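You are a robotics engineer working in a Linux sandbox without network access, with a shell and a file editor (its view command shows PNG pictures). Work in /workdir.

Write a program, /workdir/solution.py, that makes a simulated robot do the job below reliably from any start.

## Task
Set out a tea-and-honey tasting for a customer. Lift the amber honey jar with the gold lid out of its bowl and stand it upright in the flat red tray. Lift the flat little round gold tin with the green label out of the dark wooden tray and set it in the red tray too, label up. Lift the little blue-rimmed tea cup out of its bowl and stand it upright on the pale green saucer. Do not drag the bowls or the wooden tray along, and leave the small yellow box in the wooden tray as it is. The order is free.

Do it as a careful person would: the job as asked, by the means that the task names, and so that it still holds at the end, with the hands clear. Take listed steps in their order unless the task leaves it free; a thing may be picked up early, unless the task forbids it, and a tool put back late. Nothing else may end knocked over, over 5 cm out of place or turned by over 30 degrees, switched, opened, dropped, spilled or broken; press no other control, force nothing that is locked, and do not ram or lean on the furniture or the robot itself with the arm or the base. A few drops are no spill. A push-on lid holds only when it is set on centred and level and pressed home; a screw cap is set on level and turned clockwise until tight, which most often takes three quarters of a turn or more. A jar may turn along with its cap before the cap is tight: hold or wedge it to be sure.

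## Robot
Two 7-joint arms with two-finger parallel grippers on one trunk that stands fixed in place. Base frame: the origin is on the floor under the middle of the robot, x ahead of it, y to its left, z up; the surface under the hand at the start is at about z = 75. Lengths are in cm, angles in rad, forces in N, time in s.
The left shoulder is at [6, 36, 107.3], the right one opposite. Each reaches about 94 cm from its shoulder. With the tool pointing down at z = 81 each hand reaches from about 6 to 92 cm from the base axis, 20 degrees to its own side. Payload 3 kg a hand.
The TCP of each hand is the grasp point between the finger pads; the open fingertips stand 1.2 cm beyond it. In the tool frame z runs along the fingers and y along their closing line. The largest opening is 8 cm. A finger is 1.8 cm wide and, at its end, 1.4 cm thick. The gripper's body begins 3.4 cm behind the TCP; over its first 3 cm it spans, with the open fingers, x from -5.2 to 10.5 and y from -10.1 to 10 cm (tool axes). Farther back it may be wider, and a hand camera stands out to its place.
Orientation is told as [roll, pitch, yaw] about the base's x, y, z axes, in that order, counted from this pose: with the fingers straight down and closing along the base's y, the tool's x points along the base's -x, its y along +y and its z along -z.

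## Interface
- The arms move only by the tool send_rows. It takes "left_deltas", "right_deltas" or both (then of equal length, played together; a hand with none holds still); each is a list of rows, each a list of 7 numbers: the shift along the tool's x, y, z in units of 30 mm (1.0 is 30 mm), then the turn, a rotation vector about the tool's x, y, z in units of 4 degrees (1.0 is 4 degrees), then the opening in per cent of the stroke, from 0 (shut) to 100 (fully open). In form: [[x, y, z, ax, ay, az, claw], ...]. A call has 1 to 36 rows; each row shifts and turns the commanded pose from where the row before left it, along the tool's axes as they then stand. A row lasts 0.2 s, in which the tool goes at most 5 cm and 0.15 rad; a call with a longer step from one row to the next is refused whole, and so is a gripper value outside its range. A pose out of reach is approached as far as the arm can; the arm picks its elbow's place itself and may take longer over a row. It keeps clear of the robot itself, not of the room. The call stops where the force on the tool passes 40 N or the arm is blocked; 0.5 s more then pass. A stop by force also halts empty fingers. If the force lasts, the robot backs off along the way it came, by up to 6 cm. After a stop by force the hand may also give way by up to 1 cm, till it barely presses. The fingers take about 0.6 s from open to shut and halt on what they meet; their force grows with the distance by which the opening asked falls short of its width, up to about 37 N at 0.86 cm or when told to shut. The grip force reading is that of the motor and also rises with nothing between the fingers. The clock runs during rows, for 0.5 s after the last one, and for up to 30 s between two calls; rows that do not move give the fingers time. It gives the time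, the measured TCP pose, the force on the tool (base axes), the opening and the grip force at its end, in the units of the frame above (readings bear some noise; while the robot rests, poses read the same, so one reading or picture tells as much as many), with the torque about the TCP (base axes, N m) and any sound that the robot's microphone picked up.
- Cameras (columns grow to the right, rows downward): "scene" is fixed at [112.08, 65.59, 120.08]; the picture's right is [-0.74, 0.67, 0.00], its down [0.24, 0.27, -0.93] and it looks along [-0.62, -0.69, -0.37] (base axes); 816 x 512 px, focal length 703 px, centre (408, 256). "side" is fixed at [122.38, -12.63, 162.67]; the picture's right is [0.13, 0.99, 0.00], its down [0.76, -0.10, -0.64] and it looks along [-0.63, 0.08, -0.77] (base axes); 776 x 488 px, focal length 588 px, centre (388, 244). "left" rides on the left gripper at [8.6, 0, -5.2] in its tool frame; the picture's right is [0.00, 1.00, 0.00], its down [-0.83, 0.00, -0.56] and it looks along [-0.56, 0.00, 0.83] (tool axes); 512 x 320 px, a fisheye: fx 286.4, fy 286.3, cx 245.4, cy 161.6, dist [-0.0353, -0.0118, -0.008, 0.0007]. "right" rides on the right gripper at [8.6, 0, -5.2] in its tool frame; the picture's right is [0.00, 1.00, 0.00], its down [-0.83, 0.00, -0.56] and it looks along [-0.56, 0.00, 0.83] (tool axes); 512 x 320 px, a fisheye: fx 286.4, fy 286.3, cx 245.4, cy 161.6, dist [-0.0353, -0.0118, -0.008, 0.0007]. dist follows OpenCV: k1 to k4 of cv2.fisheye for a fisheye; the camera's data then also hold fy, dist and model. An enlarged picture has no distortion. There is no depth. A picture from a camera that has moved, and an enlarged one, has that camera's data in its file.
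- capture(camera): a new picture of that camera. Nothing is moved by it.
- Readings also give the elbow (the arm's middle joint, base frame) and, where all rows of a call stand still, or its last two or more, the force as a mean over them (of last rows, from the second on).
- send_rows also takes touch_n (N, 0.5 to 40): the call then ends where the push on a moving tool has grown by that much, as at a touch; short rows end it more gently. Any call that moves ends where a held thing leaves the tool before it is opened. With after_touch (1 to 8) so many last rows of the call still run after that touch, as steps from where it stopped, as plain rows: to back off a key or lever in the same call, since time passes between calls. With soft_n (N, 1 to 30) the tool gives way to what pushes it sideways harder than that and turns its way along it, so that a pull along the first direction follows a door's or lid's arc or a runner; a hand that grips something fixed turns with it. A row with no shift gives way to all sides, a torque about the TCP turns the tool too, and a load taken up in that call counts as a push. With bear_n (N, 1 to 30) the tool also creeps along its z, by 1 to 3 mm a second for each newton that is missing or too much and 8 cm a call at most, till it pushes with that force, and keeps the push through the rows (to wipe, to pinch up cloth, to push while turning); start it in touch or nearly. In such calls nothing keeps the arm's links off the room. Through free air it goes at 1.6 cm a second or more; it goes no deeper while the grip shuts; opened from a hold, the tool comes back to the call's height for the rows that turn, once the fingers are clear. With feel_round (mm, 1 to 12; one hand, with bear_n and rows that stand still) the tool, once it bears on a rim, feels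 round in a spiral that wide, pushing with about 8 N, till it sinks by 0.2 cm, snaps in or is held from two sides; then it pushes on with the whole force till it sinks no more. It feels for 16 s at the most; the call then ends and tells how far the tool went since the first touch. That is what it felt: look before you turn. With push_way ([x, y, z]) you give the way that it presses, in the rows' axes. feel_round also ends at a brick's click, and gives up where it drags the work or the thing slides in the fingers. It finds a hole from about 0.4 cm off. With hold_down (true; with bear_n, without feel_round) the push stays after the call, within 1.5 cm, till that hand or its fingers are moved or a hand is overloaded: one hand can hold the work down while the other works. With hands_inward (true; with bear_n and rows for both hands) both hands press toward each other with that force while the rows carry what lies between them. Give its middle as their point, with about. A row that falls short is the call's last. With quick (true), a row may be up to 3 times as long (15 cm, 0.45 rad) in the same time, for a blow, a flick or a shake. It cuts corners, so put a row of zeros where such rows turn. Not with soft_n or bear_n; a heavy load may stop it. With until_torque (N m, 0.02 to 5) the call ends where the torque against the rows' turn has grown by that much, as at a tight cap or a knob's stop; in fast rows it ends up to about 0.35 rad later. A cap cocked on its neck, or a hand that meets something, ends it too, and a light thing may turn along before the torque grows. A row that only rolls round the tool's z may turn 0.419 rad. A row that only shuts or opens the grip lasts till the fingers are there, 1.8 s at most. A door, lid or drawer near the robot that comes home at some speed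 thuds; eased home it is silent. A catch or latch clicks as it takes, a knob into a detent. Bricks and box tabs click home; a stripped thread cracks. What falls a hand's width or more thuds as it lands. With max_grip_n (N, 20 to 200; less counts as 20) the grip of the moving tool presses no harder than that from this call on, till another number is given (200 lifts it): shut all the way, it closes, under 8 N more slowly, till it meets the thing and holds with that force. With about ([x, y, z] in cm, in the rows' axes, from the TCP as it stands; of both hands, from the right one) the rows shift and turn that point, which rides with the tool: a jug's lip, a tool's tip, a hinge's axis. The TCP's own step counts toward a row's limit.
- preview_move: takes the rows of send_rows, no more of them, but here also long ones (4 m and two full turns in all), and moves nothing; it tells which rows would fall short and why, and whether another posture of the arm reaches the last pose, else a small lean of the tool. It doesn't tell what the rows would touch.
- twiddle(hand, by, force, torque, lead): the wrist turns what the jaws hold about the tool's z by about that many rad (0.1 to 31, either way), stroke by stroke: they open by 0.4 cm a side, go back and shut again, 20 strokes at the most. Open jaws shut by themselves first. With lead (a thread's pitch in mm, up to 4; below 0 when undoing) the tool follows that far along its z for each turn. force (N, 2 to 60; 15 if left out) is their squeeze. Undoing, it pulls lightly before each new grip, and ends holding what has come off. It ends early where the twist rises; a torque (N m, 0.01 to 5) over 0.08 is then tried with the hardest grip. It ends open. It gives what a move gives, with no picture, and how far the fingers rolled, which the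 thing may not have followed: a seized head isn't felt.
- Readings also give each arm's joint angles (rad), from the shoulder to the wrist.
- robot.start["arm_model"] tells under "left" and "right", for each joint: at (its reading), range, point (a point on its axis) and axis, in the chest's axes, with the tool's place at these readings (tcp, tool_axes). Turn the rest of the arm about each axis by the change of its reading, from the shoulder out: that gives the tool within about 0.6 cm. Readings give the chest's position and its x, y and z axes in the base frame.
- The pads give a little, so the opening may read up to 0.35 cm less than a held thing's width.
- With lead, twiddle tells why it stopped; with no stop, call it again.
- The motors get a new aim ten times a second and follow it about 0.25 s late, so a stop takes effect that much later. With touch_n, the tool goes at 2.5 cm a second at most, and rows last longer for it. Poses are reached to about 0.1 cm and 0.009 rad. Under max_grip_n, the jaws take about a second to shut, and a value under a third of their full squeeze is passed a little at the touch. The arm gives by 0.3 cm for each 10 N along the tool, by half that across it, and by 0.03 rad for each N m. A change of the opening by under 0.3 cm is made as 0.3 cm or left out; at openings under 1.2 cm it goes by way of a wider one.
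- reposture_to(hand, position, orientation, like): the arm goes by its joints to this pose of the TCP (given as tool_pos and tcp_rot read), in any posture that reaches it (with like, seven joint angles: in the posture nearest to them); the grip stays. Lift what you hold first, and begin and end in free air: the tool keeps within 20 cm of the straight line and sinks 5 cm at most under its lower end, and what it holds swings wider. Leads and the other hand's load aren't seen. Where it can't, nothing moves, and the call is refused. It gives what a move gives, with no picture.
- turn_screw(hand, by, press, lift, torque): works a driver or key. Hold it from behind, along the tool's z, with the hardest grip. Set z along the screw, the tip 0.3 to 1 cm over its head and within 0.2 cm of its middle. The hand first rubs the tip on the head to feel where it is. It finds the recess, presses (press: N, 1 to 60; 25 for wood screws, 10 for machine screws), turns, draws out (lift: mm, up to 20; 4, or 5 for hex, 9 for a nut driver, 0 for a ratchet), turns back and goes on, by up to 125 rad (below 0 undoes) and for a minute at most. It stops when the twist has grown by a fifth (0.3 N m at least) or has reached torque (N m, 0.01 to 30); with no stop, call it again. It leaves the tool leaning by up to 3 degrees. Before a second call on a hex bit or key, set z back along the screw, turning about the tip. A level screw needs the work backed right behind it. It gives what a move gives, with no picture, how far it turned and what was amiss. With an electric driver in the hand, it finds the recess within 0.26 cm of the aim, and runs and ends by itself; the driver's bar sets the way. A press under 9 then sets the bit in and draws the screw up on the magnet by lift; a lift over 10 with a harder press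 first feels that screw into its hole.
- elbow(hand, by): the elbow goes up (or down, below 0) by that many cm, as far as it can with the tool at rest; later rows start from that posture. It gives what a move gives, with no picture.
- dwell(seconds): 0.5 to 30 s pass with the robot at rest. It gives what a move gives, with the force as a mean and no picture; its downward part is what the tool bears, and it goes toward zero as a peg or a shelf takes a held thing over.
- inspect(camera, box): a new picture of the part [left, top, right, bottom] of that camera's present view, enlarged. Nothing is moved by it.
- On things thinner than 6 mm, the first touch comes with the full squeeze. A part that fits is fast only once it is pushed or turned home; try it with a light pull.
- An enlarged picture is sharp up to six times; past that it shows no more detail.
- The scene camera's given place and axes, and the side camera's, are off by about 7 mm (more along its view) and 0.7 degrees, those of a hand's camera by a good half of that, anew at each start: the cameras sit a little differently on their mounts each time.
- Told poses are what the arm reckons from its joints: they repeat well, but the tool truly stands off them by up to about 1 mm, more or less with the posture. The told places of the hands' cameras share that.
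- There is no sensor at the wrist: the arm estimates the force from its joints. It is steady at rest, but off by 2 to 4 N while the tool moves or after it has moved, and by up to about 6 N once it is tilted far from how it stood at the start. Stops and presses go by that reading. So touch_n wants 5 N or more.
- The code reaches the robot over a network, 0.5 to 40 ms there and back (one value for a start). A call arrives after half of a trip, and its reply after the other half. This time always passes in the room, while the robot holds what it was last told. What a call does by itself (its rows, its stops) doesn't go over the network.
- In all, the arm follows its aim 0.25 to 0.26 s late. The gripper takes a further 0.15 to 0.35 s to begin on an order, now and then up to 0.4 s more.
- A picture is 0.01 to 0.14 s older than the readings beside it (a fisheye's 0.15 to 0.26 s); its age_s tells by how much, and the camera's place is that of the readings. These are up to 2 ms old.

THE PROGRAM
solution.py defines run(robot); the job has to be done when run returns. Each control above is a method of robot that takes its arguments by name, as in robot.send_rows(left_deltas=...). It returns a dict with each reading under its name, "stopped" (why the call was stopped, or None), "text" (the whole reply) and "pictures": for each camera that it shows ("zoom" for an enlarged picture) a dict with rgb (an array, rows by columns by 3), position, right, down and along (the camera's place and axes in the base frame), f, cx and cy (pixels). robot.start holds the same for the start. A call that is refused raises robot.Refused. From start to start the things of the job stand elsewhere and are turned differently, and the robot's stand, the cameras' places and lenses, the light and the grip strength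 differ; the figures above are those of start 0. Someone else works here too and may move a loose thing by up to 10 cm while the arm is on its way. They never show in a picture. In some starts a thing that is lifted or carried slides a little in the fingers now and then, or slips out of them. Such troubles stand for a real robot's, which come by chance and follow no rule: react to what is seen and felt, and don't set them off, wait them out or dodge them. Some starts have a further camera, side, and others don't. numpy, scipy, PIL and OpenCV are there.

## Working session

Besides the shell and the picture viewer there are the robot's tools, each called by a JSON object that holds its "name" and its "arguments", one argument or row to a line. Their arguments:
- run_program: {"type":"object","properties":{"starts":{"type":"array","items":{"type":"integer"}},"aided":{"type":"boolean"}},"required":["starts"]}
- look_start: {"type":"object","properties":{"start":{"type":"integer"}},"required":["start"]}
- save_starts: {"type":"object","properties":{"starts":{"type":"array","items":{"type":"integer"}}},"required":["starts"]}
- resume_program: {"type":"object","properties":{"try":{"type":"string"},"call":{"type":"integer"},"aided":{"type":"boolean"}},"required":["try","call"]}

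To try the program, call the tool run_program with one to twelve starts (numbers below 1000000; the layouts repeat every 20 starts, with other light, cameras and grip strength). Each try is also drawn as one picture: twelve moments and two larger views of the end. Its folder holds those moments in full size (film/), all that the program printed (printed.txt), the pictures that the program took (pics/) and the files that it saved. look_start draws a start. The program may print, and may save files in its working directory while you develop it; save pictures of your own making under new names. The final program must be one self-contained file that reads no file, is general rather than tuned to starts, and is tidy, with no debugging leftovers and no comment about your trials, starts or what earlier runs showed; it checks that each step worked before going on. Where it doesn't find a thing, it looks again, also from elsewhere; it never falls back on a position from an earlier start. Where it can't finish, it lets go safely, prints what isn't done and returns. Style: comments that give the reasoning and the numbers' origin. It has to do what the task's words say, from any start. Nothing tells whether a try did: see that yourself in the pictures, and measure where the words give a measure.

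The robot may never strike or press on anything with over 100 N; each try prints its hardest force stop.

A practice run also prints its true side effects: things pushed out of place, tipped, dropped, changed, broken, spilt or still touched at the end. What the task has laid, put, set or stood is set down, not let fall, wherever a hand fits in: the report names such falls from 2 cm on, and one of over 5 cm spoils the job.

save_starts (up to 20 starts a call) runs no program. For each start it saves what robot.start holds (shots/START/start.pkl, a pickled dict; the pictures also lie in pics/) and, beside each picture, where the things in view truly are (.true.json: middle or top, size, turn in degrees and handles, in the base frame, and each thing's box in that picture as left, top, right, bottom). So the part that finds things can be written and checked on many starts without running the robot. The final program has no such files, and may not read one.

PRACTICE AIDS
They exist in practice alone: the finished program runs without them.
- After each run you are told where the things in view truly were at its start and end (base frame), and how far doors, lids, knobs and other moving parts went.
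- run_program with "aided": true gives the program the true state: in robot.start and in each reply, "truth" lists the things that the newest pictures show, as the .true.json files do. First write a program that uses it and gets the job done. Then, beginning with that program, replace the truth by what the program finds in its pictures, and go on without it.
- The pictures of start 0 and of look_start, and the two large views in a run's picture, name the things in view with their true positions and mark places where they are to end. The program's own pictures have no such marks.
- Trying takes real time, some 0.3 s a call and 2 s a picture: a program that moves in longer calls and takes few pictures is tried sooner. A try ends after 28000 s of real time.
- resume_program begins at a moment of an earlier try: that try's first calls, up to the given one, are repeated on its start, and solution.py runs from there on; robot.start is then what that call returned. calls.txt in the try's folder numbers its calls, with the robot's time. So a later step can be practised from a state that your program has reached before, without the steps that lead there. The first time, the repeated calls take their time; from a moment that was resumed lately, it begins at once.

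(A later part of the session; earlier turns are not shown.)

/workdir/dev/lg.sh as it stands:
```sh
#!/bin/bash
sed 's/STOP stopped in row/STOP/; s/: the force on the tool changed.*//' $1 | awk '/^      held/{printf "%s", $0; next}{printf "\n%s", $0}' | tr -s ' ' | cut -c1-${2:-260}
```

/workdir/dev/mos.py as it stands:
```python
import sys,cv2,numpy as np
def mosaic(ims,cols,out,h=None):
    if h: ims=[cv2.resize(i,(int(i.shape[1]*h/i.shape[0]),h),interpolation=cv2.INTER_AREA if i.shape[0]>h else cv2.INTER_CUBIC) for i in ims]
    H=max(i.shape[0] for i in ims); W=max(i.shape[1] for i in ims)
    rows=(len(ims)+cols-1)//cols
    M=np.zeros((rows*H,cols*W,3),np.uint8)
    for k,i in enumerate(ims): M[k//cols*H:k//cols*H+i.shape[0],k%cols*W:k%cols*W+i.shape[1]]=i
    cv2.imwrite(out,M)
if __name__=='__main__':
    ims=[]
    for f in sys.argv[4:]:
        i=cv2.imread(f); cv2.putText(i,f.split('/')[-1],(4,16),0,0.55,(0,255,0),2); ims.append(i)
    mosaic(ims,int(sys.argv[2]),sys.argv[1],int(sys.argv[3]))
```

{"name": "run_program", "arguments": {
  "starts": [4],
  "aided": true
}}

```text
start 4: the program ran to its end; ended at 70 s after 60 calls; force stops 0; side effects: none; picture: runs/006_start4/film.png
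truly, at the start (base frame, cm): honey jar middle [74.0, 29.3, 81.6], turned -90.0 degrees; void card tray bed top [74.0, -10.0, 75.4], turned -90.0 degrees; sample tea tin middle [70.0, 12.3, 76.9], turned -90.0 degrees; tea cup middle [71.0, -30.7, 77.8], turned -90.0 degrees; saucer middle [69.4, -67.7, 75.6], turned -7.0 degrees; tea sample box middle [77.3, 12.3, 77.6], turned -90.0 degrees; tea bowl middle [71.0, -30.7, 77.9], turned -90.0 degrees; tin tray middle [74.0, 12.3, 76.5], turned -90.0 degrees; void card tray middle [74.0, -10.0, 75.6], turned -90.0 degrees; tea bowl middle [74.0, 29.3, 77.9], turned -90.0 degrees
truly, at the end (base frame, cm): honey jar middle [74.2, -5.3, 80.1], turned -120.0 degrees; void card tray bed top [74.0, -10.0, 75.4], turned -90.0 degrees; sample tea tin middle [71.1, -12.5, 76.9], turned -130.0 degrees; tea cup middle [69.6, -67.8, 78.3], turned -121.0 degrees; saucer middle [69.4, -67.7, 75.6], turned -7.0 degrees; tea sample box middle [77.3, 12.3, 77.6], turned -90.0 degrees; tea bowl middle [74.0, 29.3, 77.9], turned -90.0 degrees; air conditioner remote minus key middle [92.0, -71.2, 76.8], slid to -0.0 (shut 0.0, open 0.2); air conditioner remote plus key middle [94.4, -72.3, 76.8], slid to -0.0 (shut 0.0, open 0.2); tin tray middle [74.0, 12.3, 76.5], turned -90.0 degrees; air conditioner remote middle [96.0, -73.0, 75.8], turned -115.0 degrees; air conditioner remote power key middle [96.7, -73.4, 76.8], slid to -0.0 (shut 0.0, open 0.2); tea tin lid middle [103.0, -59.0, 85.1], turned -90.0 degrees; weighing bowl middle [95.0, -46.0, 77.6], turned -90.0 degrees; tea bowl middle [71.0, -30.7, 77.9], turned -90.0 degrees; tea tin middle [103.0, -59.0, 80.3], turned -90.0 degrees
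truly, parts that move: open gift box front flap turns from 0 (shut) to 170 (open) degrees: 100 at the start, 100 to 100 on the way, 100 at the end; open gift box rear flap turns from 0 (shut) to 170 (open) degrees: 100 at the start, 100 to 100 on the way, 100 at the end; tea scale tare key slides from 0 (shut) to 2 (open) mm: -0 at the start, -0 to -0 on the way, -0 at the end; air conditioner remote minus key slides from 0 (shut) to 2 (open) mm: -0 at the start, -0 to -0 on the way, -0 at the end; air conditioner remote plus key slides from 0 (shut) to 2 (open) mm: -0 at the start, -0 to -0 on the way, -0 at the end; air conditioner remote power key slides from 0 (shut) to 2 (open) mm: -0 at the start, -0 to -0 on the way, -0 at the end
LOST sample tea tin
[{'name': 'sample tea tin', 'centre': [71.1, -12.5, 76.9], 'size': [5.2, 5.2, 3.0], 'yaw': -130.0, 'tilt': 0, 'foot_top_z': [75.4, 78.4]}]
```

```bash
cd /workdir
dev/lg.sh runs/006_start4/log.txt 200 | grep -v "(512" | sed -n '7,14p;20,50p'
```

```text
go [70. 12.3 76.9] l t 7.9 [70.01, 12.26, 76.93] F [-0.2, 2.6, 1.7] w 6.96 g 0.0 
grip 0 l t 9.3 [70.01, 12.27, 76.91] F [0.3, 2.7, 0.9] w 5.11 g 23.5 held sample tea tin [-0. -0.1 -0. ] tilt 0
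go [70. 12.2 82.3] l t 10.7 [70.03, 12.21, 82.34] F [1.9, -0.9, 0.4] w 5.11 g 23.5 held sample tea tin [-0. -0.1 -0. ] tilt 0
go [ 74. -12.5 82.3] l t 13.6 [73.97, -12.52, 82.15] F [0.5, 1.1, 0.8] w 2.69 g 0.0 STOP 11 (left hand): the held thing left the tool; the commanded pose is now the measured one held sample tea tin [-
go [ 73.97 -12.52 100. ] l t 16.4 [73.77, -12.43, 99.89] F [1.1, 1.6, 0.6] w 7.99 g 0.0 
go [ 66 22 104] l t 19.0 [66.23, 21.91, 104.21] F [-0.4, 1.7, 0.4] w 7.99 g 0.1 
go [ 68.1 -12.5 94. ] l t 21.4 [67.99, -12.49, 93.85] F [-1.1, 0.1, 1.1] w 7.99 g 0.2 
go [68.1 -9.5 94. ] l t 23.3 [68.09, -9.46, 93.97] F [-0.4, -0.6, -1.8] w 7.99 g 0.1 
go [74. 29.3 89.2] l t 36.3 [73.97, 29.31, 89.19] F [-1.6, 2.4, -3.4] w 7.06 g 24.0 held honey jar [ 0. -0. -2.] tilt 0
carry l t 40.3 [74.03, -4.92, 89.02] F [-1.5, 1.2, -4.9] w 7.06 g 24.3 held honey jar [-0. -0.1 -2.2] tilt 0
go [74. -5. 81.5] l t 43.5 [73.89, -5.12, 84.51] F [-0.1, 2.0, -3.4] w 7.06 g 23.6 STOP 13 (left hand) held honey jar [ 0. -0.1 -2.3] tilt 0
grip 8 l t 44.6 [74.0, -5.07, 84.58] F [0.5, 2.1, 1.5] w 7.99 g 0.0 held honey jar [ 0.2 -0.2 -4.5] tilt 0
go [74. -5. 95.] l t 45.7 [73.89, -4.95, 94.89] F [0.2, 3.3, 1.3] w 7.99 g 0.1 
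go [ 68. -5. 100.] l t 47.4 [68.05, -5.08, 100.08] F [-1.5, 1.2, -2.4] w 7.99 g 0.0 
go [ 55 30 100] l t 50.0 [54.95, 30.02, 100.06] F [-1.7, 0.3, 2.1] w 7.99 g 0.1 
go [ 69. -30.7 94. ] r t 51.3 [69.04, -30.72, 94.0] F [-0.7, -0.3, 2.3] w 0.0 g 19.2 
go [ 71. -30.7 86. ] r t 53.2 [70.96, -30.66, 85.91] F [-0.3, -2.0, 2.0] w 1.3 g 0.0 
go [ 70.7 -30.72 79.5 ] r t 55.5 [70.7, -30.74, 79.64] F [0.0, 0.8, 1.0] w 1.3 g 0.0 
go [ 70.7 -30.74 79.69] r t 57.0 [70.74, -30.73, 79.71] F [-0.3, -0.2, 1.3] w 2.16 g 0.1 held tea cup [ 0.3 0. -1.9] tilt 0
go [ 71. -30.7 86. ] r t 58.5 [70.97, -30.71, 85.94] F [-0.6, -1.0, 0.3] w 2.21 g 0.0 held tea cup [ 0.3 0. -1.8] tilt 0
go [ 69.4 -67.7 86. ] r t 62.1 [69.42, -67.71, 85.9] F [-0.2, 0.0, 2.1] w 2.21 g 0.0 held tea cup [ 0.3 -0.1 -1.9] tilt 1
go [ 69.4 -67.7 82. ] r t 63.2 [69.36, -67.72, 82.09] F [-0.8, -0.1, 2.4] w 2.21 g 0.1 held tea cup [ 0.2 -0.2 -1.9] tilt 0
go [ 69.4 -67.7 78.3] r t 65.6 [69.52, -67.76, 80.22] F [-1.1, 0.5, 2.1] w 2.23 g 0.0 STOP 9 (right hand) held tea cup [ 0.3 -0.1 -1.9] tilt 0
grip 1.3 r t 66.8 [69.4, -67.76, 80.22] F [-1.6, 0.6, 2.3] w 1.22 g 0.0 held tea cup [ 0.2 -0. -1.9] tilt 0
go [ 69.4 -67.76 90.22] r t 67.9 [69.41, -67.71, 90.16] F [-1.6, -0.6, 0.9] w 1.22 g 0.0 
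go [ 65.4 -67.7 95. ] r t 69.6 [65.41, -67.69, 95.04] F [-1.2, -2.0, 1.1] w 1.22 g 0.0 
```

{"name": "run_program", "arguments": {
  "starts": [1,3,7,9,12,16,18,19],
  "aided": true
}}

```text
start 1: the program ran to its end; ended at 59 s after 55 calls; force stops 0; side effects: none; picture: runs/007_start1/film.png
truly, at the start (base frame, cm): honey jar middle [74.0, 39.3, 81.6], turned -90.0 degrees; void card tray bed top [74.0, 0.0, 75.4], turned -90.0 degrees; sample tea tin middle [70.0, 22.3, 76.9], turned -90.0 degrees; tea cup middle [71.0, -20.7, 77.8], turned -90.0 degrees; saucer middle [70.6, -54.7, 75.6], turned -80.0 degrees; tea sample box middle [77.3, 22.3, 77.6], turned -90.0 degrees; tea bowl middle [71.0, -20.7, 77.9], turned -90.0 degrees; tin tray middle [74.0, 22.3, 76.5], turned -90.0 degrees; void card tray middle [74.0, 0.0, 75.6], turned -90.0 degrees; weighing bowl middle [95.0, -36.0, 77.6], turned -90.0 degrees
truly, at the end (base frame, cm): honey jar middle [74.0, 4.9, 80.1], turned -115.0 degrees; void card tray bed top [74.0, 0.0, 75.4], turned -90.0 degrees; sample tea tin middle [74.0, -2.5, 76.9], turned -119.0 degrees; tea cup middle [70.9, -54.7, 78.3], turned -125.0 degrees; saucer middle [70.6, -54.7, 75.6], turned -80.0 degrees; tea sample box middle [77.3, 22.3, 77.6], turned -90.0 degrees; tea bowl middle [74.0, 39.3, 77.9], turned -90.0 degrees; tin tray middle [74.0, 22.3, 76.5], turned -90.0 degrees; air conditioner remote minus key middle [92.0, -61.2, 76.8], slid to -0.0 (shut 0.0, open 0.2); air conditioner remote plus key middle [94.4, -62.3, 76.8], slid to -0.0 (shut 0.0, open 0.2); air conditioner remote middle [96.0, -63.0, 75.8], turned -115.0 degrees; air conditioner remote power key middle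 [96.7, -63.4, 76.8], slid to -0.0 (shut 0.0, open 0.2); tea tin lid middle [103.0, -49.0, 85.1], turned -90.0 degrees; weighing bowl middle [95.0, -36.0, 77.6], turned -90.0 degrees; tea bowl middle [71.0, -20.7, 77.9], turned -90.0 degrees; tea tin middle [103.0, -49.0, 80.3], turned -90.0 degrees
truly, parts that move: open gift box front flap turns from 0 (shut) to 170 (open) degrees: 100 at the start, 100 to 100 on the way, 100 at the end; air conditioner remote minus key slides from 0 (shut) to 2 (open) mm: -0 at the start, -0 to -0 on the way, -0 at the end; open gift box rear flap turns from 0 (shut) to 170 (open) degrees: 100 at the start, 100 to 100 on the way, 100 at the end; tea scale tare key slides from 0 (shut) to 2 (open) mm: -0 at the start, -0 to -0 on the way, -0 at the end; air conditioner remote plus key slides from 0 (shut) to 2 (open) mm: -0 at the start, -0 to -0 on the way, -0 at the end; air conditioner remote power key slides from 0 (shut) to 2 (open) mm: -0 at the start, -0 to -0 on the way, -0 at the end

start 3: the program ran to its end; ended at 69 s after 60 calls; force stops 0; side effects: none; picture: runs/007_start3/film.png
truly, at the start (base frame, cm): honey jar middle [79.0, 39.3, 81.6], turned -90.0 degrees; void card tray bed top [79.0, 0.0, 75.4], turned -90.0 degrees; sample tea tin middle [75.0, 22.3, 76.9], turned -90.0 degrees; tea cup middle [76.0, -20.7, 77.8], turned -90.0 degrees; saucer middle [87.9, -37.4, 75.6], turned -3.0 degrees; tea sample box middle [82.3, 22.3, 77.6], turned -90.0 degrees; tea bowl middle [76.0, -20.7, 77.9], turned -90.0 degrees; void card tray middle [79.0, 0.0, 75.6], turned -90.0 degrees
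truly, at the end (base frame, cm): honey jar middle [79.0, 5.0, 80.1], turned -113.0 degrees; void card tray bed top [79.0, 0.0, 75.4], turned -90.0 degrees; sample tea tin middle [76.4, -3.6, 76.9], turned -74.0 degrees; tea cup middle [88.3, -37.3, 78.3], turned -106.0 degrees; saucer middle [87.9, -37.4, 75.6], turned -3.0 degrees; tea sample box middle [82.3, 22.3, 77.6], turned -90.0 degrees; weighing bowl middle [100.0, -36.0, 77.6], turned -90.0 degrees; tea bowl middle [76.0, -20.7, 77.9], turned -90.0 degrees; tea tin lid middle [108.0, -49.0, 85.1], turned -90.0 degrees; tea tin middle [108.0, -49.0, 80.3], turned -90.0 degrees; bamboo tea scoop middle [105.0, -23.0, 76.0], turned -90.0 degrees; air conditioner remote minus key middle [97.0, -61.2, 76.8], slid to -0.0 (shut 0.0, open 0.2); tea scale tare key middle [112.2, -39.4, 77.8], slid to -0.0 (shut 0.0, open 0.2); tea bowl middle [79.0, 39.3, 77.9], turned -90.0 degrees; air conditioner remote plus key middle [99.4, -62.3, 76.8], slid to -0.0 (shut 0.0, open 0.2); tin tray middle [79.0, 22.3, 76.5], turned -90.0 degrees
truly, parts that move: open gift box front flap turns from 0 (shut) to 170 (open) degrees: 100 at the start, 100 to 100 on the way, 100 at the end; open gift box rear flap turns from 0 (shut) to 170 (open) degrees: 100 at the start, 100 to 100 on the way, 100 at the end; tea scale tare key slides from 0 (shut) to 2 (open) mm: -0 at the start, -0 to -0 on the way, -0 at the end; air conditioner remote minus key slides from 0 (shut) to 2 (open) mm: -0 at the start, -0 to -0 on the way, -0 at the end; air conditioner remote plus key slides from 0 (shut) to 2 (open) mm: -0 at the start, -0 to -0 on the way, -0 at the end; air conditioner remote power key slides from 0 (shut) to 2 (open) mm: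 -0 at the start, -0 to -0 on the way, -0 at the end
LOST sample tea tin
[{'name': 'sample tea tin', 'centre': [76.4, -3.6, 76.9], 'size': [5.2, 5.2, 3.0], 'yaw': -74.0, 'tilt': 0, 'foot_top_z': [75.4, 78.4]}]

start 7: the program ran to its end; ended at 60 s after 55 calls; force stops 0; side effects: none; picture: runs/007_start7/film.png
truly, at the start (base frame, cm): honey jar middle [79.0, 39.3, 81.6], turned -90.0 degrees; void card tray bed top [79.0, 0.0, 75.4], turned -90.0 degrees; sample tea tin middle [75.0, 22.3, 76.9], turned -90.0 degrees; tea cup middle [76.0, -20.7, 77.8], turned -90.0 degrees; saucer middle [82.4, -57.4, 75.6], turned 129.0 degrees; tea sample box middle [82.3, 22.3, 77.6], turned -90.0 degrees; tin tray middle [79.0, 22.3, 76.5], turned -90.0 degrees; tea bowl middle [79.0, 39.3, 77.9], turned -90.0 degrees; void card tray middle [79.0, 0.0, 75.6], turned -90.0 degrees; tea bowl middle [76.0, -20.7, 77.9], turned -90.0 degrees; open gift box front flap middle [101.2, 17.0, 91.2], turned to 100.0 degrees (shut 0.0, open 170.0)
truly, at the end (base frame, cm): honey jar middle [79.0, 4.9, 80.1], turned -113.0 degrees; void card tray bed top [79.0, 0.0, 75.4], turned -90.0 degrees; sample tea tin middle [79.0, -2.5, 76.9], turned -119.0 degrees; tea cup middle [82.7, -57.5, 78.3], turned -126.0 degrees; saucer middle [82.4, -57.4, 75.6], turned 129.0 degrees; tea sample box middle [82.3, 22.3, 77.6], turned -90.0 degrees; air conditioner remote minus key middle [97.0, -61.2, 76.8], slid to -0.0 (shut 0.0, open 0.2); air conditioner remote plus key middle [99.4, -62.3, 76.8], slid to -0.0 (shut 0.0, open 0.2); air conditioner remote middle [101.0, -63.0, 75.8], turned -115.0 degrees; air conditioner remote power key middle [101.7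, -63.4, 76.8], slid to -0.0 (shut 0.0, open 0.2); tea tin lid middle [108.0, -49.0, 85.1], turned -90.0 degrees; tea bowl middle [79.0, 39.2, 77.9], turned -90.0 degrees; tea tin middle [108.0, -49.0, 80.3], turned -90.0 degrees; tin tray middle [79.0, 22.3, 76.5], turned -90.0 degrees; weighing bowl middle [100.0, -36.0, 77.6], turned -90.0 degrees; tea bowl middle [76.0, -20.7, 77.9], turned -90.0 degrees
truly, parts that move: open gift box front flap turns from 0 (shut) to 170 (open) degrees: 100 at the start, 100 to 100 on the way, 100 at the end; open gift box rear flap turns from 0 (shut) to 170 (open) degrees: 100 at the start, 100 to 100 on the way, 100 at the end; tea scale tare key slides from 0 (shut) to 2 (open) mm: -0 at the start, -0 to -0 on the way, -0 at the end; air conditioner remote minus key slides from 0 (shut) to 2 (open) mm: -0 at the start, -0 to -0 on the way, -0 at the end; air conditioner remote plus key slides from 0 (shut) to 2 (open) mm: -0 at the start, -0 to -0 on the way, -0 at the end; air conditioner remote power key slides from 0 (shut) to 2 (open) mm: -0 at the start, -0 to -0 on the way, -0 at the end

start 9: the program ran to its end; ended at 59 s after 55 calls; force stops 0; side effects: none; picture: runs/007_start9/film.png
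truly, at the start (base frame, cm): honey jar middle [74.0, 34.3, 81.6], turned -90.0 degrees; void card tray bed top [74.0, -5.0, 75.4], turned -90.0 degrees; sample tea tin middle [70.0, 17.3, 76.9], turned -90.0 degrees; tea cup middle [71.0, -25.7, 77.8], turned -90.0 degrees; saucer middle [76.5, -51.4, 75.6], turned -101.0 degrees; tea sample box middle [77.3, 17.3, 77.6], turned -90.0 degrees; tin tray middle [74.0, 17.3, 76.5], turned -90.0 degrees; tea bowl middle [74.0, 34.3, 77.9], turned -90.0 degrees; tea bowl middle [71.0, -25.7, 77.9], turned -90.0 degrees; void card tray middle [74.0, -5.0, 75.6], turned -90.0 degrees; open gift box front flap middle [96.2, 12.0, 91.2], turned to 100.0 degrees (shut 0.0, open 170.0); tea box sleeve middle [92.0, 35.0, 75.1], turned -92.0 degrees
truly, at the end (base frame, cm): honey jar middle [73.5, -0.6, 80.1], turned -119.0 degrees; void card tray bed top [73.5, -5.7, 75.4], turned -90.0 degrees; sample tea tin middle [73.6, -8.0, 76.9], turned -122.0 degrees; tea cup middle [76.8, -51.6, 78.3], turned -113.0 degrees; saucer middle [76.5, -51.4, 75.6], turned -101.0 degrees; tea sample box middle [77.4, 17.3, 77.6], turned -90.0 degrees; tea bowl middle [74.0, 34.3, 77.9], turned -90.0 degrees; air conditioner remote minus key middle [92.0, -66.2, 76.8], slid to -0.0 (shut 0.0, open 0.2); weighing bowl middle [95.0, -41.0, 77.6], turned -90.0 degrees; tea bowl middle [71.0, -25.7, 77.9], turned -90.0 degrees; tea tin lid middle [103.0, -54.0, 85.1], turned -90.0 degrees; air conditioner remote plus key middle [94.4, -67.3, 76.8], slid to -0.0 (shut 0.0, open 0.2); tin tray middle [74.1, 17.3, 76.5], turned -90.0 degrees; tea tin middle [103.0, -54.0, 80.3], turned -90.0 degrees; air conditioner remote middle [96.0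, -68.0, 75.8], turned -115.0 degrees; air conditioner remote power key middle [96.7, -68.4, 76.8], slid to -0.0 (shut 0.0, open 0.2)
truly, parts that move: open gift box front flap turns from 0 (shut) to 170 (open) degrees: 100 at the start, 100 to 100 on the way, 100 at the end; open gift box rear flap turns from 0 (shut) to 170 (open) degrees: 100 at the start, 100 to 100 on the way, 100 at the end; tea scale tare key slides from 0 (shut) to 2 (open) mm: -0 at the start, -0 to -0 on the way, -0 at the end; air conditioner remote minus key slides from 0 (shut) to 2 (open) mm: -0 at the start, -0 to -0 on the way, -0 at the end; air conditioner remote plus key slides from 0 (shut) to 2 (open) mm: -0 at the start, -0 to -0 on the way, -0 at the end; air conditioner remote power key slides from 0 (shut) to 2 (open) mm: -0 at the start, -0 to -0 on the way, -0 at the end

start 12: the program ran to its end; ended at 59 s after 55 calls; force stops 0; side effects: none; picture: runs/007_start12/film.png
truly, at the start (base frame, cm): honey jar middle [74.0, 34.4, 81.6], turned -90.0 degrees; void card tray bed top [74.0, -5.0, 75.4], turned -90.0 degrees; sample tea tin middle [70.0, 17.3, 76.9], turned -90.0 degrees; tea cup middle [71.0, -25.6, 77.8], turned -90.0 degrees; saucer middle [71.4, -60.3, 75.6], turned -74.0 degrees; tea sample box middle [77.3, 17.3, 77.6], turned -90.0 degrees; tea bowl middle [71.0, -25.6, 77.9], turned -90.0 degrees; tin tray middle [74.0, 17.3, 76.5], turned -90.0 degrees; tea bowl middle [74.0, 34.4, 77.9], turned -90.0 degrees; void card tray middle [74.0, -5.0, 75.6], turned -90.0 degrees
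truly, at the end (base frame, cm): honey jar middle [74.0, 0.0, 80.1], turned -117.0 degrees; void card tray bed top [74.0, -5.0, 75.4], turned -90.0 degrees; sample tea tin middle [73.9, -7.5, 76.9], turned -122.0 degrees; tea cup middle [71.7, -60.4, 78.3], turned -122.0 degrees; saucer middle [71.4, -60.3, 75.6], turned -74.0 degrees; tea sample box middle [77.3, 17.3, 77.6], turned -90.0 degrees; tea bowl middle [74.0, 34.4, 77.9], turned -90.0 degrees; air conditioner remote minus key middle [92.0, -66.1, 76.8], slid to -0.0 (shut 0.0, open 0.2); air conditioner remote plus key middle [94.4, -67.2, 76.8], slid to -0.0 (shut 0.0, open 0.2); tin tray middle [74.0, 17.3, 76.5], turned -90.0 degrees; air conditioner remote middle [96.0, -68.0, 75.8], turned -115.0 degrees; air conditioner remote power key middle [96.7, -68.3, 76.8], slid to -0.0 (shut 0.0, open 0.2); tea tin lid middle [103.0, -54.0, 85.1], turned -90.0 degrees; weighing bowl middle [95.0, -41.0, 77.6], turned -90.0 degrees; tea bowl middle [71.0, -25.6, 77.9], turned -90.0 degrees; tea tin middle [103.0, -54.0, 80.3], turned -90.0 degrees
truly, parts that move: open gift box front flap turns from 0 (shut) to 170 (open) degrees: 100 at the start, 100 to 100 on the way, 100 at the end; open gift box rear flap turns from 0 (shut) to 170 (open) degrees: 100 at the start, 100 to 100 on the way, 100 at the end; tea scale tare key slides from 0 (shut) to 2 (open) mm: -0 at the start, -0 to -0 on the way, -0 at the end; air conditioner remote minus key slides from 0 (shut) to 2 (open) mm: -0 at the start, -0 to -0 on the way, -0 at the end; air conditioner remote plus key slides from 0 (shut) to 2 (open) mm: -0 at the start, -0 to -0 on the way, -0 at the end; air conditioner remote power key slides from 0 (shut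) to 2 (open) mm: -0 at the start, -0 to -0 on the way, -0 at the end

start 16: the program ran to its end; ended at 62 s after 55 calls; force stops 0; side effects: none; picture: runs/007_start16/film.png
truly, at the start (base frame, cm): honey jar middle [74.0, 34.3, 81.6], turned -90.0 degrees; void card tray bed top [74.0, -5.0, 75.4], turned -90.0 degrees; sample tea tin middle [70.0, 17.3, 76.9], turned -90.0 degrees; tea cup middle [71.0, -25.7, 77.8], turned -90.0 degrees; saucer middle [75.4, -60.6, 75.6], turned -31.0 degrees; tea sample box middle [77.3, 17.3, 77.6], turned -90.0 degrees; tin tray middle [74.0, 17.3, 76.5], turned -90.0 degrees; tea bowl middle [74.0, 34.3, 77.9], turned -90.0 degrees; tea bowl middle [71.0, -25.7, 77.9], turned -90.0 degrees; open gift box front flap middle [96.2, 12.0, 91.2], turned to 100.0 degrees (shut 0.0, open 170.0); void card tray middle [74.0, -5.0, 75.6], turned -90.0 degrees; tea box sleeve middle [92.0, 35.0, 75.1], turned -92.0 degrees
truly, at the end (base frame, cm): honey jar middle [74.1, -0.4, 80.1], turned -118.0 degrees; void card tray bed top [74.0, -5.2, 75.4], turned -90.0 degrees; sample tea tin middle [74.1, -7.7, 76.9], turned -123.0 degrees; tea cup middle [75.8, -60.6, 78.3], turned -124.0 degrees; saucer middle [75.4, -60.6, 75.6], turned -31.0 degrees; tea sample box middle [77.3, 17.3, 77.6], turned -90.0 degrees; air conditioner remote minus key middle [92.0, -66.2, 76.8], slid to -0.0 (shut 0.0, open 0.2); tea bowl middle [74.0, 34.3, 77.9], turned -90.0 degrees; air conditioner remote plus key middle [94.4, -67.3, 76.8], slid to -0.0 (shut 0.0, open 0.2); air conditioner remote middle [96.0, -68.0, 75.8], turned -115.0 degrees; air conditioner remote power key middle [96.7, -68.4, 76.8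], slid to -0.0 (shut 0.0, open 0.2); tin tray middle [74.0, 17.3, 76.5], turned -90.0 degrees; tea tin lid middle [103.0, -54.0, 85.1], turned -90.0 degrees; weighing bowl middle [95.0, -41.0, 77.6], turned -90.0 degrees; tea tin middle [103.0, -54.0, 80.3], turned -90.0 degrees; tea bowl middle [71.0, -25.7, 77.9], turned -90.0 degrees
truly, parts that move: open gift box front flap turns from 0 (shut) to 170 (open) degrees: 100 at the start, 100 to 100 on the way, 100 at the end; open gift box rear flap turns from 0 (shut) to 170 (open) degrees: 100 at the start, 100 to 100 on the way, 100 at the end; tea scale tare key slides from 0 (shut) to 2 (open) mm: -0 at the start, -0 to -0 on the way, -0 at the end; air conditioner remote minus key slides from 0 (shut) to 2 (open) mm: -0 at the start, -0 to -0 on the way, -0 at the end; air conditioner remote plus key slides from 0 (shut) to 2 (open) mm: -0 at the start, -0 to -0 on the way, -0 at the end; air conditioner remote power key slides from 0 (shut) to 2 (open) mm: -0 at the start, -0 to -0 on the way, -0 at the end

start 18: the program ran to its end; ended at 63 s after 60 calls; force stops 1, the hardest at 40 N; side effects: farm puck was dragged, not carried; picture: runs/007_start18/film.png
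truly, at the start (base frame, cm): honey jar middle [79.0, 34.4, 81.6], turned -90.0 degrees; void card tray bed top [79.0, -5.0, 75.4], turned -90.0 degrees; sample tea tin middle [75.0, 17.3, 76.9], turned -90.0 degrees; tea cup middle [76.0, -25.6, 77.8], turned -90.0 degrees; saucer middle [74.1, -63.8, 75.6], turned 9.0 degrees; tea sample box middle [82.3, 17.3, 77.6], turned -90.0 degrees; tea bowl middle [76.0, -25.6, 77.9], turned -90.0 degrees; tin tray middle [79.0, 17.3, 76.5], turned -90.0 degrees; tea bowl middle [79.0, 34.4, 77.9], turned -90.0 degrees; void card tray middle [79.0, -5.0, 75.6], turned -90.0 degrees
truly, at the end (base frame, cm): honey jar middle [78.9, 0.0, 80.1], turned -117.0 degrees; void card tray bed top [79.0, -5.0, 75.4], turned -90.0 degrees; sample tea tin middle [74.2, 19.4, 76.9], turned -82.0 degrees; tea cup middle [74.5, -64.0, 78.3], turned -126.0 degrees; saucer middle [74.1, -63.8, 75.6], turned 9.0 degrees; tea sample box middle [82.3, 17.4, 77.6], turned -90.0 degrees; air conditioner remote minus key middle [97.0, -66.1, 76.8], slid to -0.0 (shut 0.0, open 0.2); tea bowl middle [79.0, 34.3, 77.9], turned -90.0 degrees; air conditioner remote plus key middle [99.4, -67.2, 76.8], slid to -0.0 (shut 0.0, open 0.2); tin tray middle [79.0, 17.4, 76.5], turned -90.0 degrees; air conditioner remote middle [101.0, -68.0, 75.8], turned -115.0 degrees; air conditioner remote power key middle [101.7, -68.3, 76.8], slid to -0.0 (shut 0.0, open 0.2); tea tin lid middle [108.0, -54.0, 85.1], turned -90.0 degrees; weighing bowl middle [100.0, -41.0, 77.6], turned -90.0 degrees; tea tin middle [108.0, -54.0, 80.3], turned -90.0 degrees; tea bowl middle [76.0, -25.6, 77.9], turned -90.0 degrees
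truly, parts that move: open gift box front flap turns from 0 (shut) to 170 (open) degrees: 100 at the start, 100 to 100 on the way, 100 at the end; open gift box rear flap turns from 0 (shut) to 170 (open) degrees: 100 at the start, 100 to 100 on the way, 100 at the end; tea scale tare key slides from 0 (shut) to 2 (open) mm: -0 at the start, -0 to -0 on the way, -0 at the end; air conditioner remote minus key slides from 0 (shut) to 2 (open) mm: -0 at the start, -0 to -0 on the way, -0 at the end; air conditioner remote plus key slides from 0 (shut) to 2 (open) mm: -0 at the start, -0 to -0 on the way, -0 at the end; air conditioner remote power key slides from 0 (shut) to 2 (open) mm: -0 at the start, -0 to -0 on the way, -0 at the end
LOST sample tea tin
[{'name': 'sample tea tin', 'centre': [74.2, 19.4, 76.9], 'size': [5.2, 5.2, 3.0], 'yaw': -82.0, 'tilt': 0, 'foot_top_z': [75.4, 78.4]}]

start 19: the program ran to its end; ended at 62 s after 55 calls; force stops 0; side effects: none; picture: runs/007_start19/film.png
truly, at the start (base frame, cm): honey jar middle [69.0, 29.3, 81.6], turned -90.0 degrees; void card tray bed top [69.0, -10.0, 75.4], turned -90.0 degrees; sample tea tin middle [65.0, 12.3, 76.9], turned -90.0 degrees; tea cup middle [66.0, -30.7, 77.8], turned -90.0 degrees; saucer middle [75.0, -63.0, 75.6], turned -78.0 degrees; tea sample box middle [72.3, 12.3, 77.6], turned -90.0 degrees; tea bowl middle [66.0, -30.7, 77.9], turned -90.0 degrees; open gift box front flap middle [91.2, 7.0, 91.2], turned to 100.0 degrees (shut 0.0, open 170.0); tin tray middle [69.0, 12.3, 76.5], turned -90.0 degrees; tea bowl middle [69.0, 29.3, 77.9], turned -90.0 degrees; void card tray middle [69.0, -10.0, 75.6], turned -90.0 degrees; open gift box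 rear flap middle [104.8, 7.0, 91.2], turned to 100.0 degrees (shut 0.0, open 170.0); open gift box middle [98.0, 7.0, 81.5], turned -90.0 degrees; tea box sleeve middle [87.0, 30.0, 75.1], turned -92.0 degrees
truly, at the end (base frame, cm): honey jar middle [69.0, -5.0, 80.1], turned -123.0 degrees; void card tray bed top [69.0, -10.1, 75.4], turned -90.0 degrees; sample tea tin middle [69.0, -12.5, 76.9], turned -128.0 degrees; tea cup middle [75.4, -63.1, 78.3], turned -118.0 degrees; saucer middle [75.0, -63.0, 75.6], turned -78.0 degrees; tea sample box middle [72.3, 12.3, 77.6], turned -90.0 degrees; air conditioner remote minus key middle [87.0, -71.2, 76.8], slid to -0.0 (shut 0.0, open 0.2); tea bowl middle [69.0, 29.3, 77.9], turned -90.0 degrees; air conditioner remote plus key middle [89.4, -72.3, 76.8], slid to -0.0 (shut 0.0, open 0.2); tea tin lid middle [98.0, -59.0, 85.1], turned -90.0 degrees; air conditioner remote power key middle [91.7, -73.4, 76.8], slid to -0.0 (shut 0.0, open 0.2); air conditioner remote middle [91.0, -73.0, 75.8], turned -115.0 degrees; weighing bowl middle [90.0, -46.0, 77.6], turned -90.0 degrees; tea tin middle [98.0, -59.0, 80.3], turned -90.0 degrees; tin tray middle [69.0, 12.3, 76.5], turned -90.0 degrees; tea bowl middle [66.0, -30.7, 77.9], turned -90.0 degrees
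truly, parts that move: open gift box front flap turns from 0 (shut) to 170 (open) degrees: 100 at the start, 100 to 100 on the way, 100 at the end; open gift box rear flap turns from 0 (shut) to 170 (open) degrees: 100 at the start, 100 to 100 on the way, 100 at the end; tea scale tare key slides from 0 (shut) to 2 (open) mm: -0 at the start, -0 to -0 on the way, -0 at the end; air conditioner remote minus key slides from 0 (shut) to 2 (open) mm: -0 at the start, -0 to -0 on the way, -0 at the end; air conditioner remote plus key slides from 0 (shut) to 2 (open) mm: -0 at the start, -0 to -0 on the way, -0 at the end; air conditioner remote power key slides from 0 (shut) to 2 (open) mm: -0 at the start, -0 to -0 on the way, -0 at the end
```

```bash
cd /workdir; for s in 1 3 7 9 12 16 18 19; do echo "== $s"; dev/lg.sh runs/007_start$s/log.txt 400 | grep -E "STOP|MOVED|^carry" | sed -E 's/^go \[[^]]*\]//; s/\(the readings.*measured one//; s/; the commanded pose is now the measured one//; s/\[.stops so far[^]]*\]//' | cut -c1-170; done
```

```text
== 1
 l t 16.6 [74.14, -2.56, 76.77] F [-0.7, -0.1, 1.7] w 4.96 g 29.2 STOP 15 (left hand) held sample tea tin [-0. 0.1 0.1] tilt 0
carry l t 31.2 [73.9, 5.01, 89.29] F [-1.0, 0.9, -3.3] w 7.04 g 28.5 held honey jar [-0.1 -0. -2.1] tilt 0
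 l t 35.8 [74.09, 4.9, 82.27] F [-1.0, 0.2, -1.3] w 7.04 g 29.2 STOP 20 (left hand) held honey jar [ 0. 0. -2.1] tilt 0
 r t 56.0 [70.61, -54.66, 80.04] F [0.9, 0.4, 2.7] w 2.12 g 0.2 STOP 8 (right hand) held tea cup [ 0.2 -0. -1.6] tilt 4
== 3
 MOVED sample tea tin [78.5 -2.9 77.8 1.5] -> [76.4 -3.6 76.9 0. ] -74.0
carry l t 39.9 [78.96, 5.06, 89.15] F [1.4, 2.3, -4.4] w 7.06 g 21.8 held honey jar [-0.1 0. -2.1] tilt 0
 l t 44.5 [79.04, 5.0, 82.25] F [-0.8, 1.4, -2.4] w 7.06 g 22.4 STOP 20 (left hand) held honey jar [-0. 0.1 -2.2] tilt 0
 r t 65.1 [87.94, -37.36, 80.08] F [-1.2, -0.8, 0.7] w 2.24 g 0.1 STOP 10 (right hand) held tea cup [ 0.3 0.1 -1.7] tilt 2
== 7
 l t 17.1 [78.98, -2.46, 76.87] F [-0.2, -1.1, 1.6] w 5.08 g 41.5 STOP 15 (left hand) held sample tea tin [ 0. -0. 0.] tilt 0
carry l t 31.5 [79.12, 5.14, 89.22] F [2.0, 0.3, -3.6] w 7.06 g 42.1 held honey jar [-0. -0. -2.] tilt 1
 l t 36.1 [79.06, 4.91, 82.23] F [1.5, 1.2, -1.5] w 7.06 g 42.6 STOP 20 (left hand) held honey jar [-0.1 -0. -2. ] tilt 1
 r t 56.5 [82.44, -57.45, 80.16] F [0.5, -2.1, -1.4] w 2.38 g 0.1 STOP 9 (right hand) held tea cup [ 0.3 0.1 -1.7] tilt 5
== 9
 MOVED void card tray [74. -5. 75.6 0. ] -> [73.5 -5.7 75.6 0. ] -90.0
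carry l t 31.1 [73.53, -0.76, 89.21] F [2.3, -1.0, -1.8] w 7.06 g 24.4 held honey jar [-0. 0.1 -2. ] tilt 1
 l t 35.8 [73.57, -0.66, 82.16] F [0.1, -0.5, -2.6] w 7.06 g 23.4 STOP 20 (left hand) held honey jar [ 0. 0.1 -2. ] tilt 0
 r t 55.5 [76.51, -51.45, 80.05] F [0.3, -0.6, -1.6] w 2.02 g 0.2 STOP 9 (right hand) held tea cup [ 0.2 -0. -1.6] tilt 3
== 12
 l t 16.9 [73.97, -7.53, 76.76] F [-2.2, -5.0, 2.6] w 4.99 g 28.0 STOP 15 (left hand) held sample tea tin [-0.1 0. 0.2] tilt 1
carry l t 31.7 [74.14, 0.02, 89.39] F [-1.8, -1.2, -5.1] w 7.06 g 27.9 held honey jar [-0. -0. -2.1] tilt 1
 l t 36.2 [73.96, 0.03, 82.22] F [-2.0, -3.1, -2.8] w 7.06 g 28.4 STOP 20 (left hand) held honey jar [ 0. -0. -2.] tilt 0
 r t 56.0 [71.42, -60.36, 80.11] F [1.5, 0.8, -0.4] w 2.21 g 0.0 STOP 8 (right hand) held tea cup [ 0.3 -0. -1.7] tilt 2
== 16
carry l t 32.3 [73.88, -0.19, 89.21] F [0.8, 0.3, -4.9] w 7.06 g 23.9 held honey jar [ 0. -0.1 -2. ] tilt 0
 l t 37.0 [74.03, -0.27, 82.19] F [0.8, 0.4, -2.9] w 7.06 g 24.4 STOP 20 (left hand) held honey jar [-0. -0.1 -2. ] tilt 0
 r t 58.4 [75.47, -60.6, 80.09] F [0.4, 1.3, 0.1] w 2.09 g 0.1 STOP 8 (right hand) held tea cup [ 0.2 0. -1.7] tilt 4
== 18
 l t 6.6 [75.06, 17.34, 79.74] F [0.1, -0.8, 0.6] w 6.99 g 0.0 STOP 5 (left hand): the force on the tool passed its limit at 40 N  
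 MOVED sample tea tin [75. 17.3 76.9 0. ] -> [74.2 20.4 76.9 0. ] -84.0
carry l t 33.9 [78.97, 0.06, 89.37] F [1.8, -0.1, -4.4] w 7.05 g 42.1  held honey jar [-0.1 -0.1 -2.1] tilt 0
 l t 38.4 [79.02, 0.11, 82.25] F [0.1, -0.2, -2.7] w 7.05 g 42.0 STOP 20 (left hand) held honey jar [-0.1 -0.1 -2.2] tilt 0
 r t 58.8 [74.12, -63.83, 80.22] F [0.4, -0.6, 0.4] w 2.24 g 0.0 STOP 8 (right hand) held tea cup [ 0.2 -0.1 -1.7] tilt 6
== 19
 l t 18.7 [69.03, -12.51, 76.85] F [0.2, -0.6, 0.7] w 4.98 g 40.8 STOP 15 (left hand) held sample tea tin [-0. 0. 0.2] tilt 0
carry l t 34.1 [69.19, -5.13, 89.3] F [-0.4, 1.4, -5.2] w 7.07 g 40.1 held honey jar [ 0. 0. -2.1] tilt 0
 l t 38.8 [69.02, -5.01, 82.22] F [-0.7, 0.2, -2.6] w 7.07 g 39.9 STOP 20 (left hand) held honey jar [-0. 0. -2.] tilt 0
 r t 59.2 [75.01, -63.02, 80.18] F [-1.1, 1.1, 0.9] w 2.32 g 0.1 STOP 8 (right hand) held tea cup [ 0.3 -0.1 -1.7] tilt 6
```

```bash
cd /workdir
cd runs; python3 ../dev/mos.py ../dev/v1.png 6 320 007_start{1,3,7,9,12,18}/p_pads0_left.png 007_start{1,3,7,9,12,18}/p_pads0_right.png 007_start{1,3,7,9,12,18}/p_pads1_right.png
```

```text
(no output)
```

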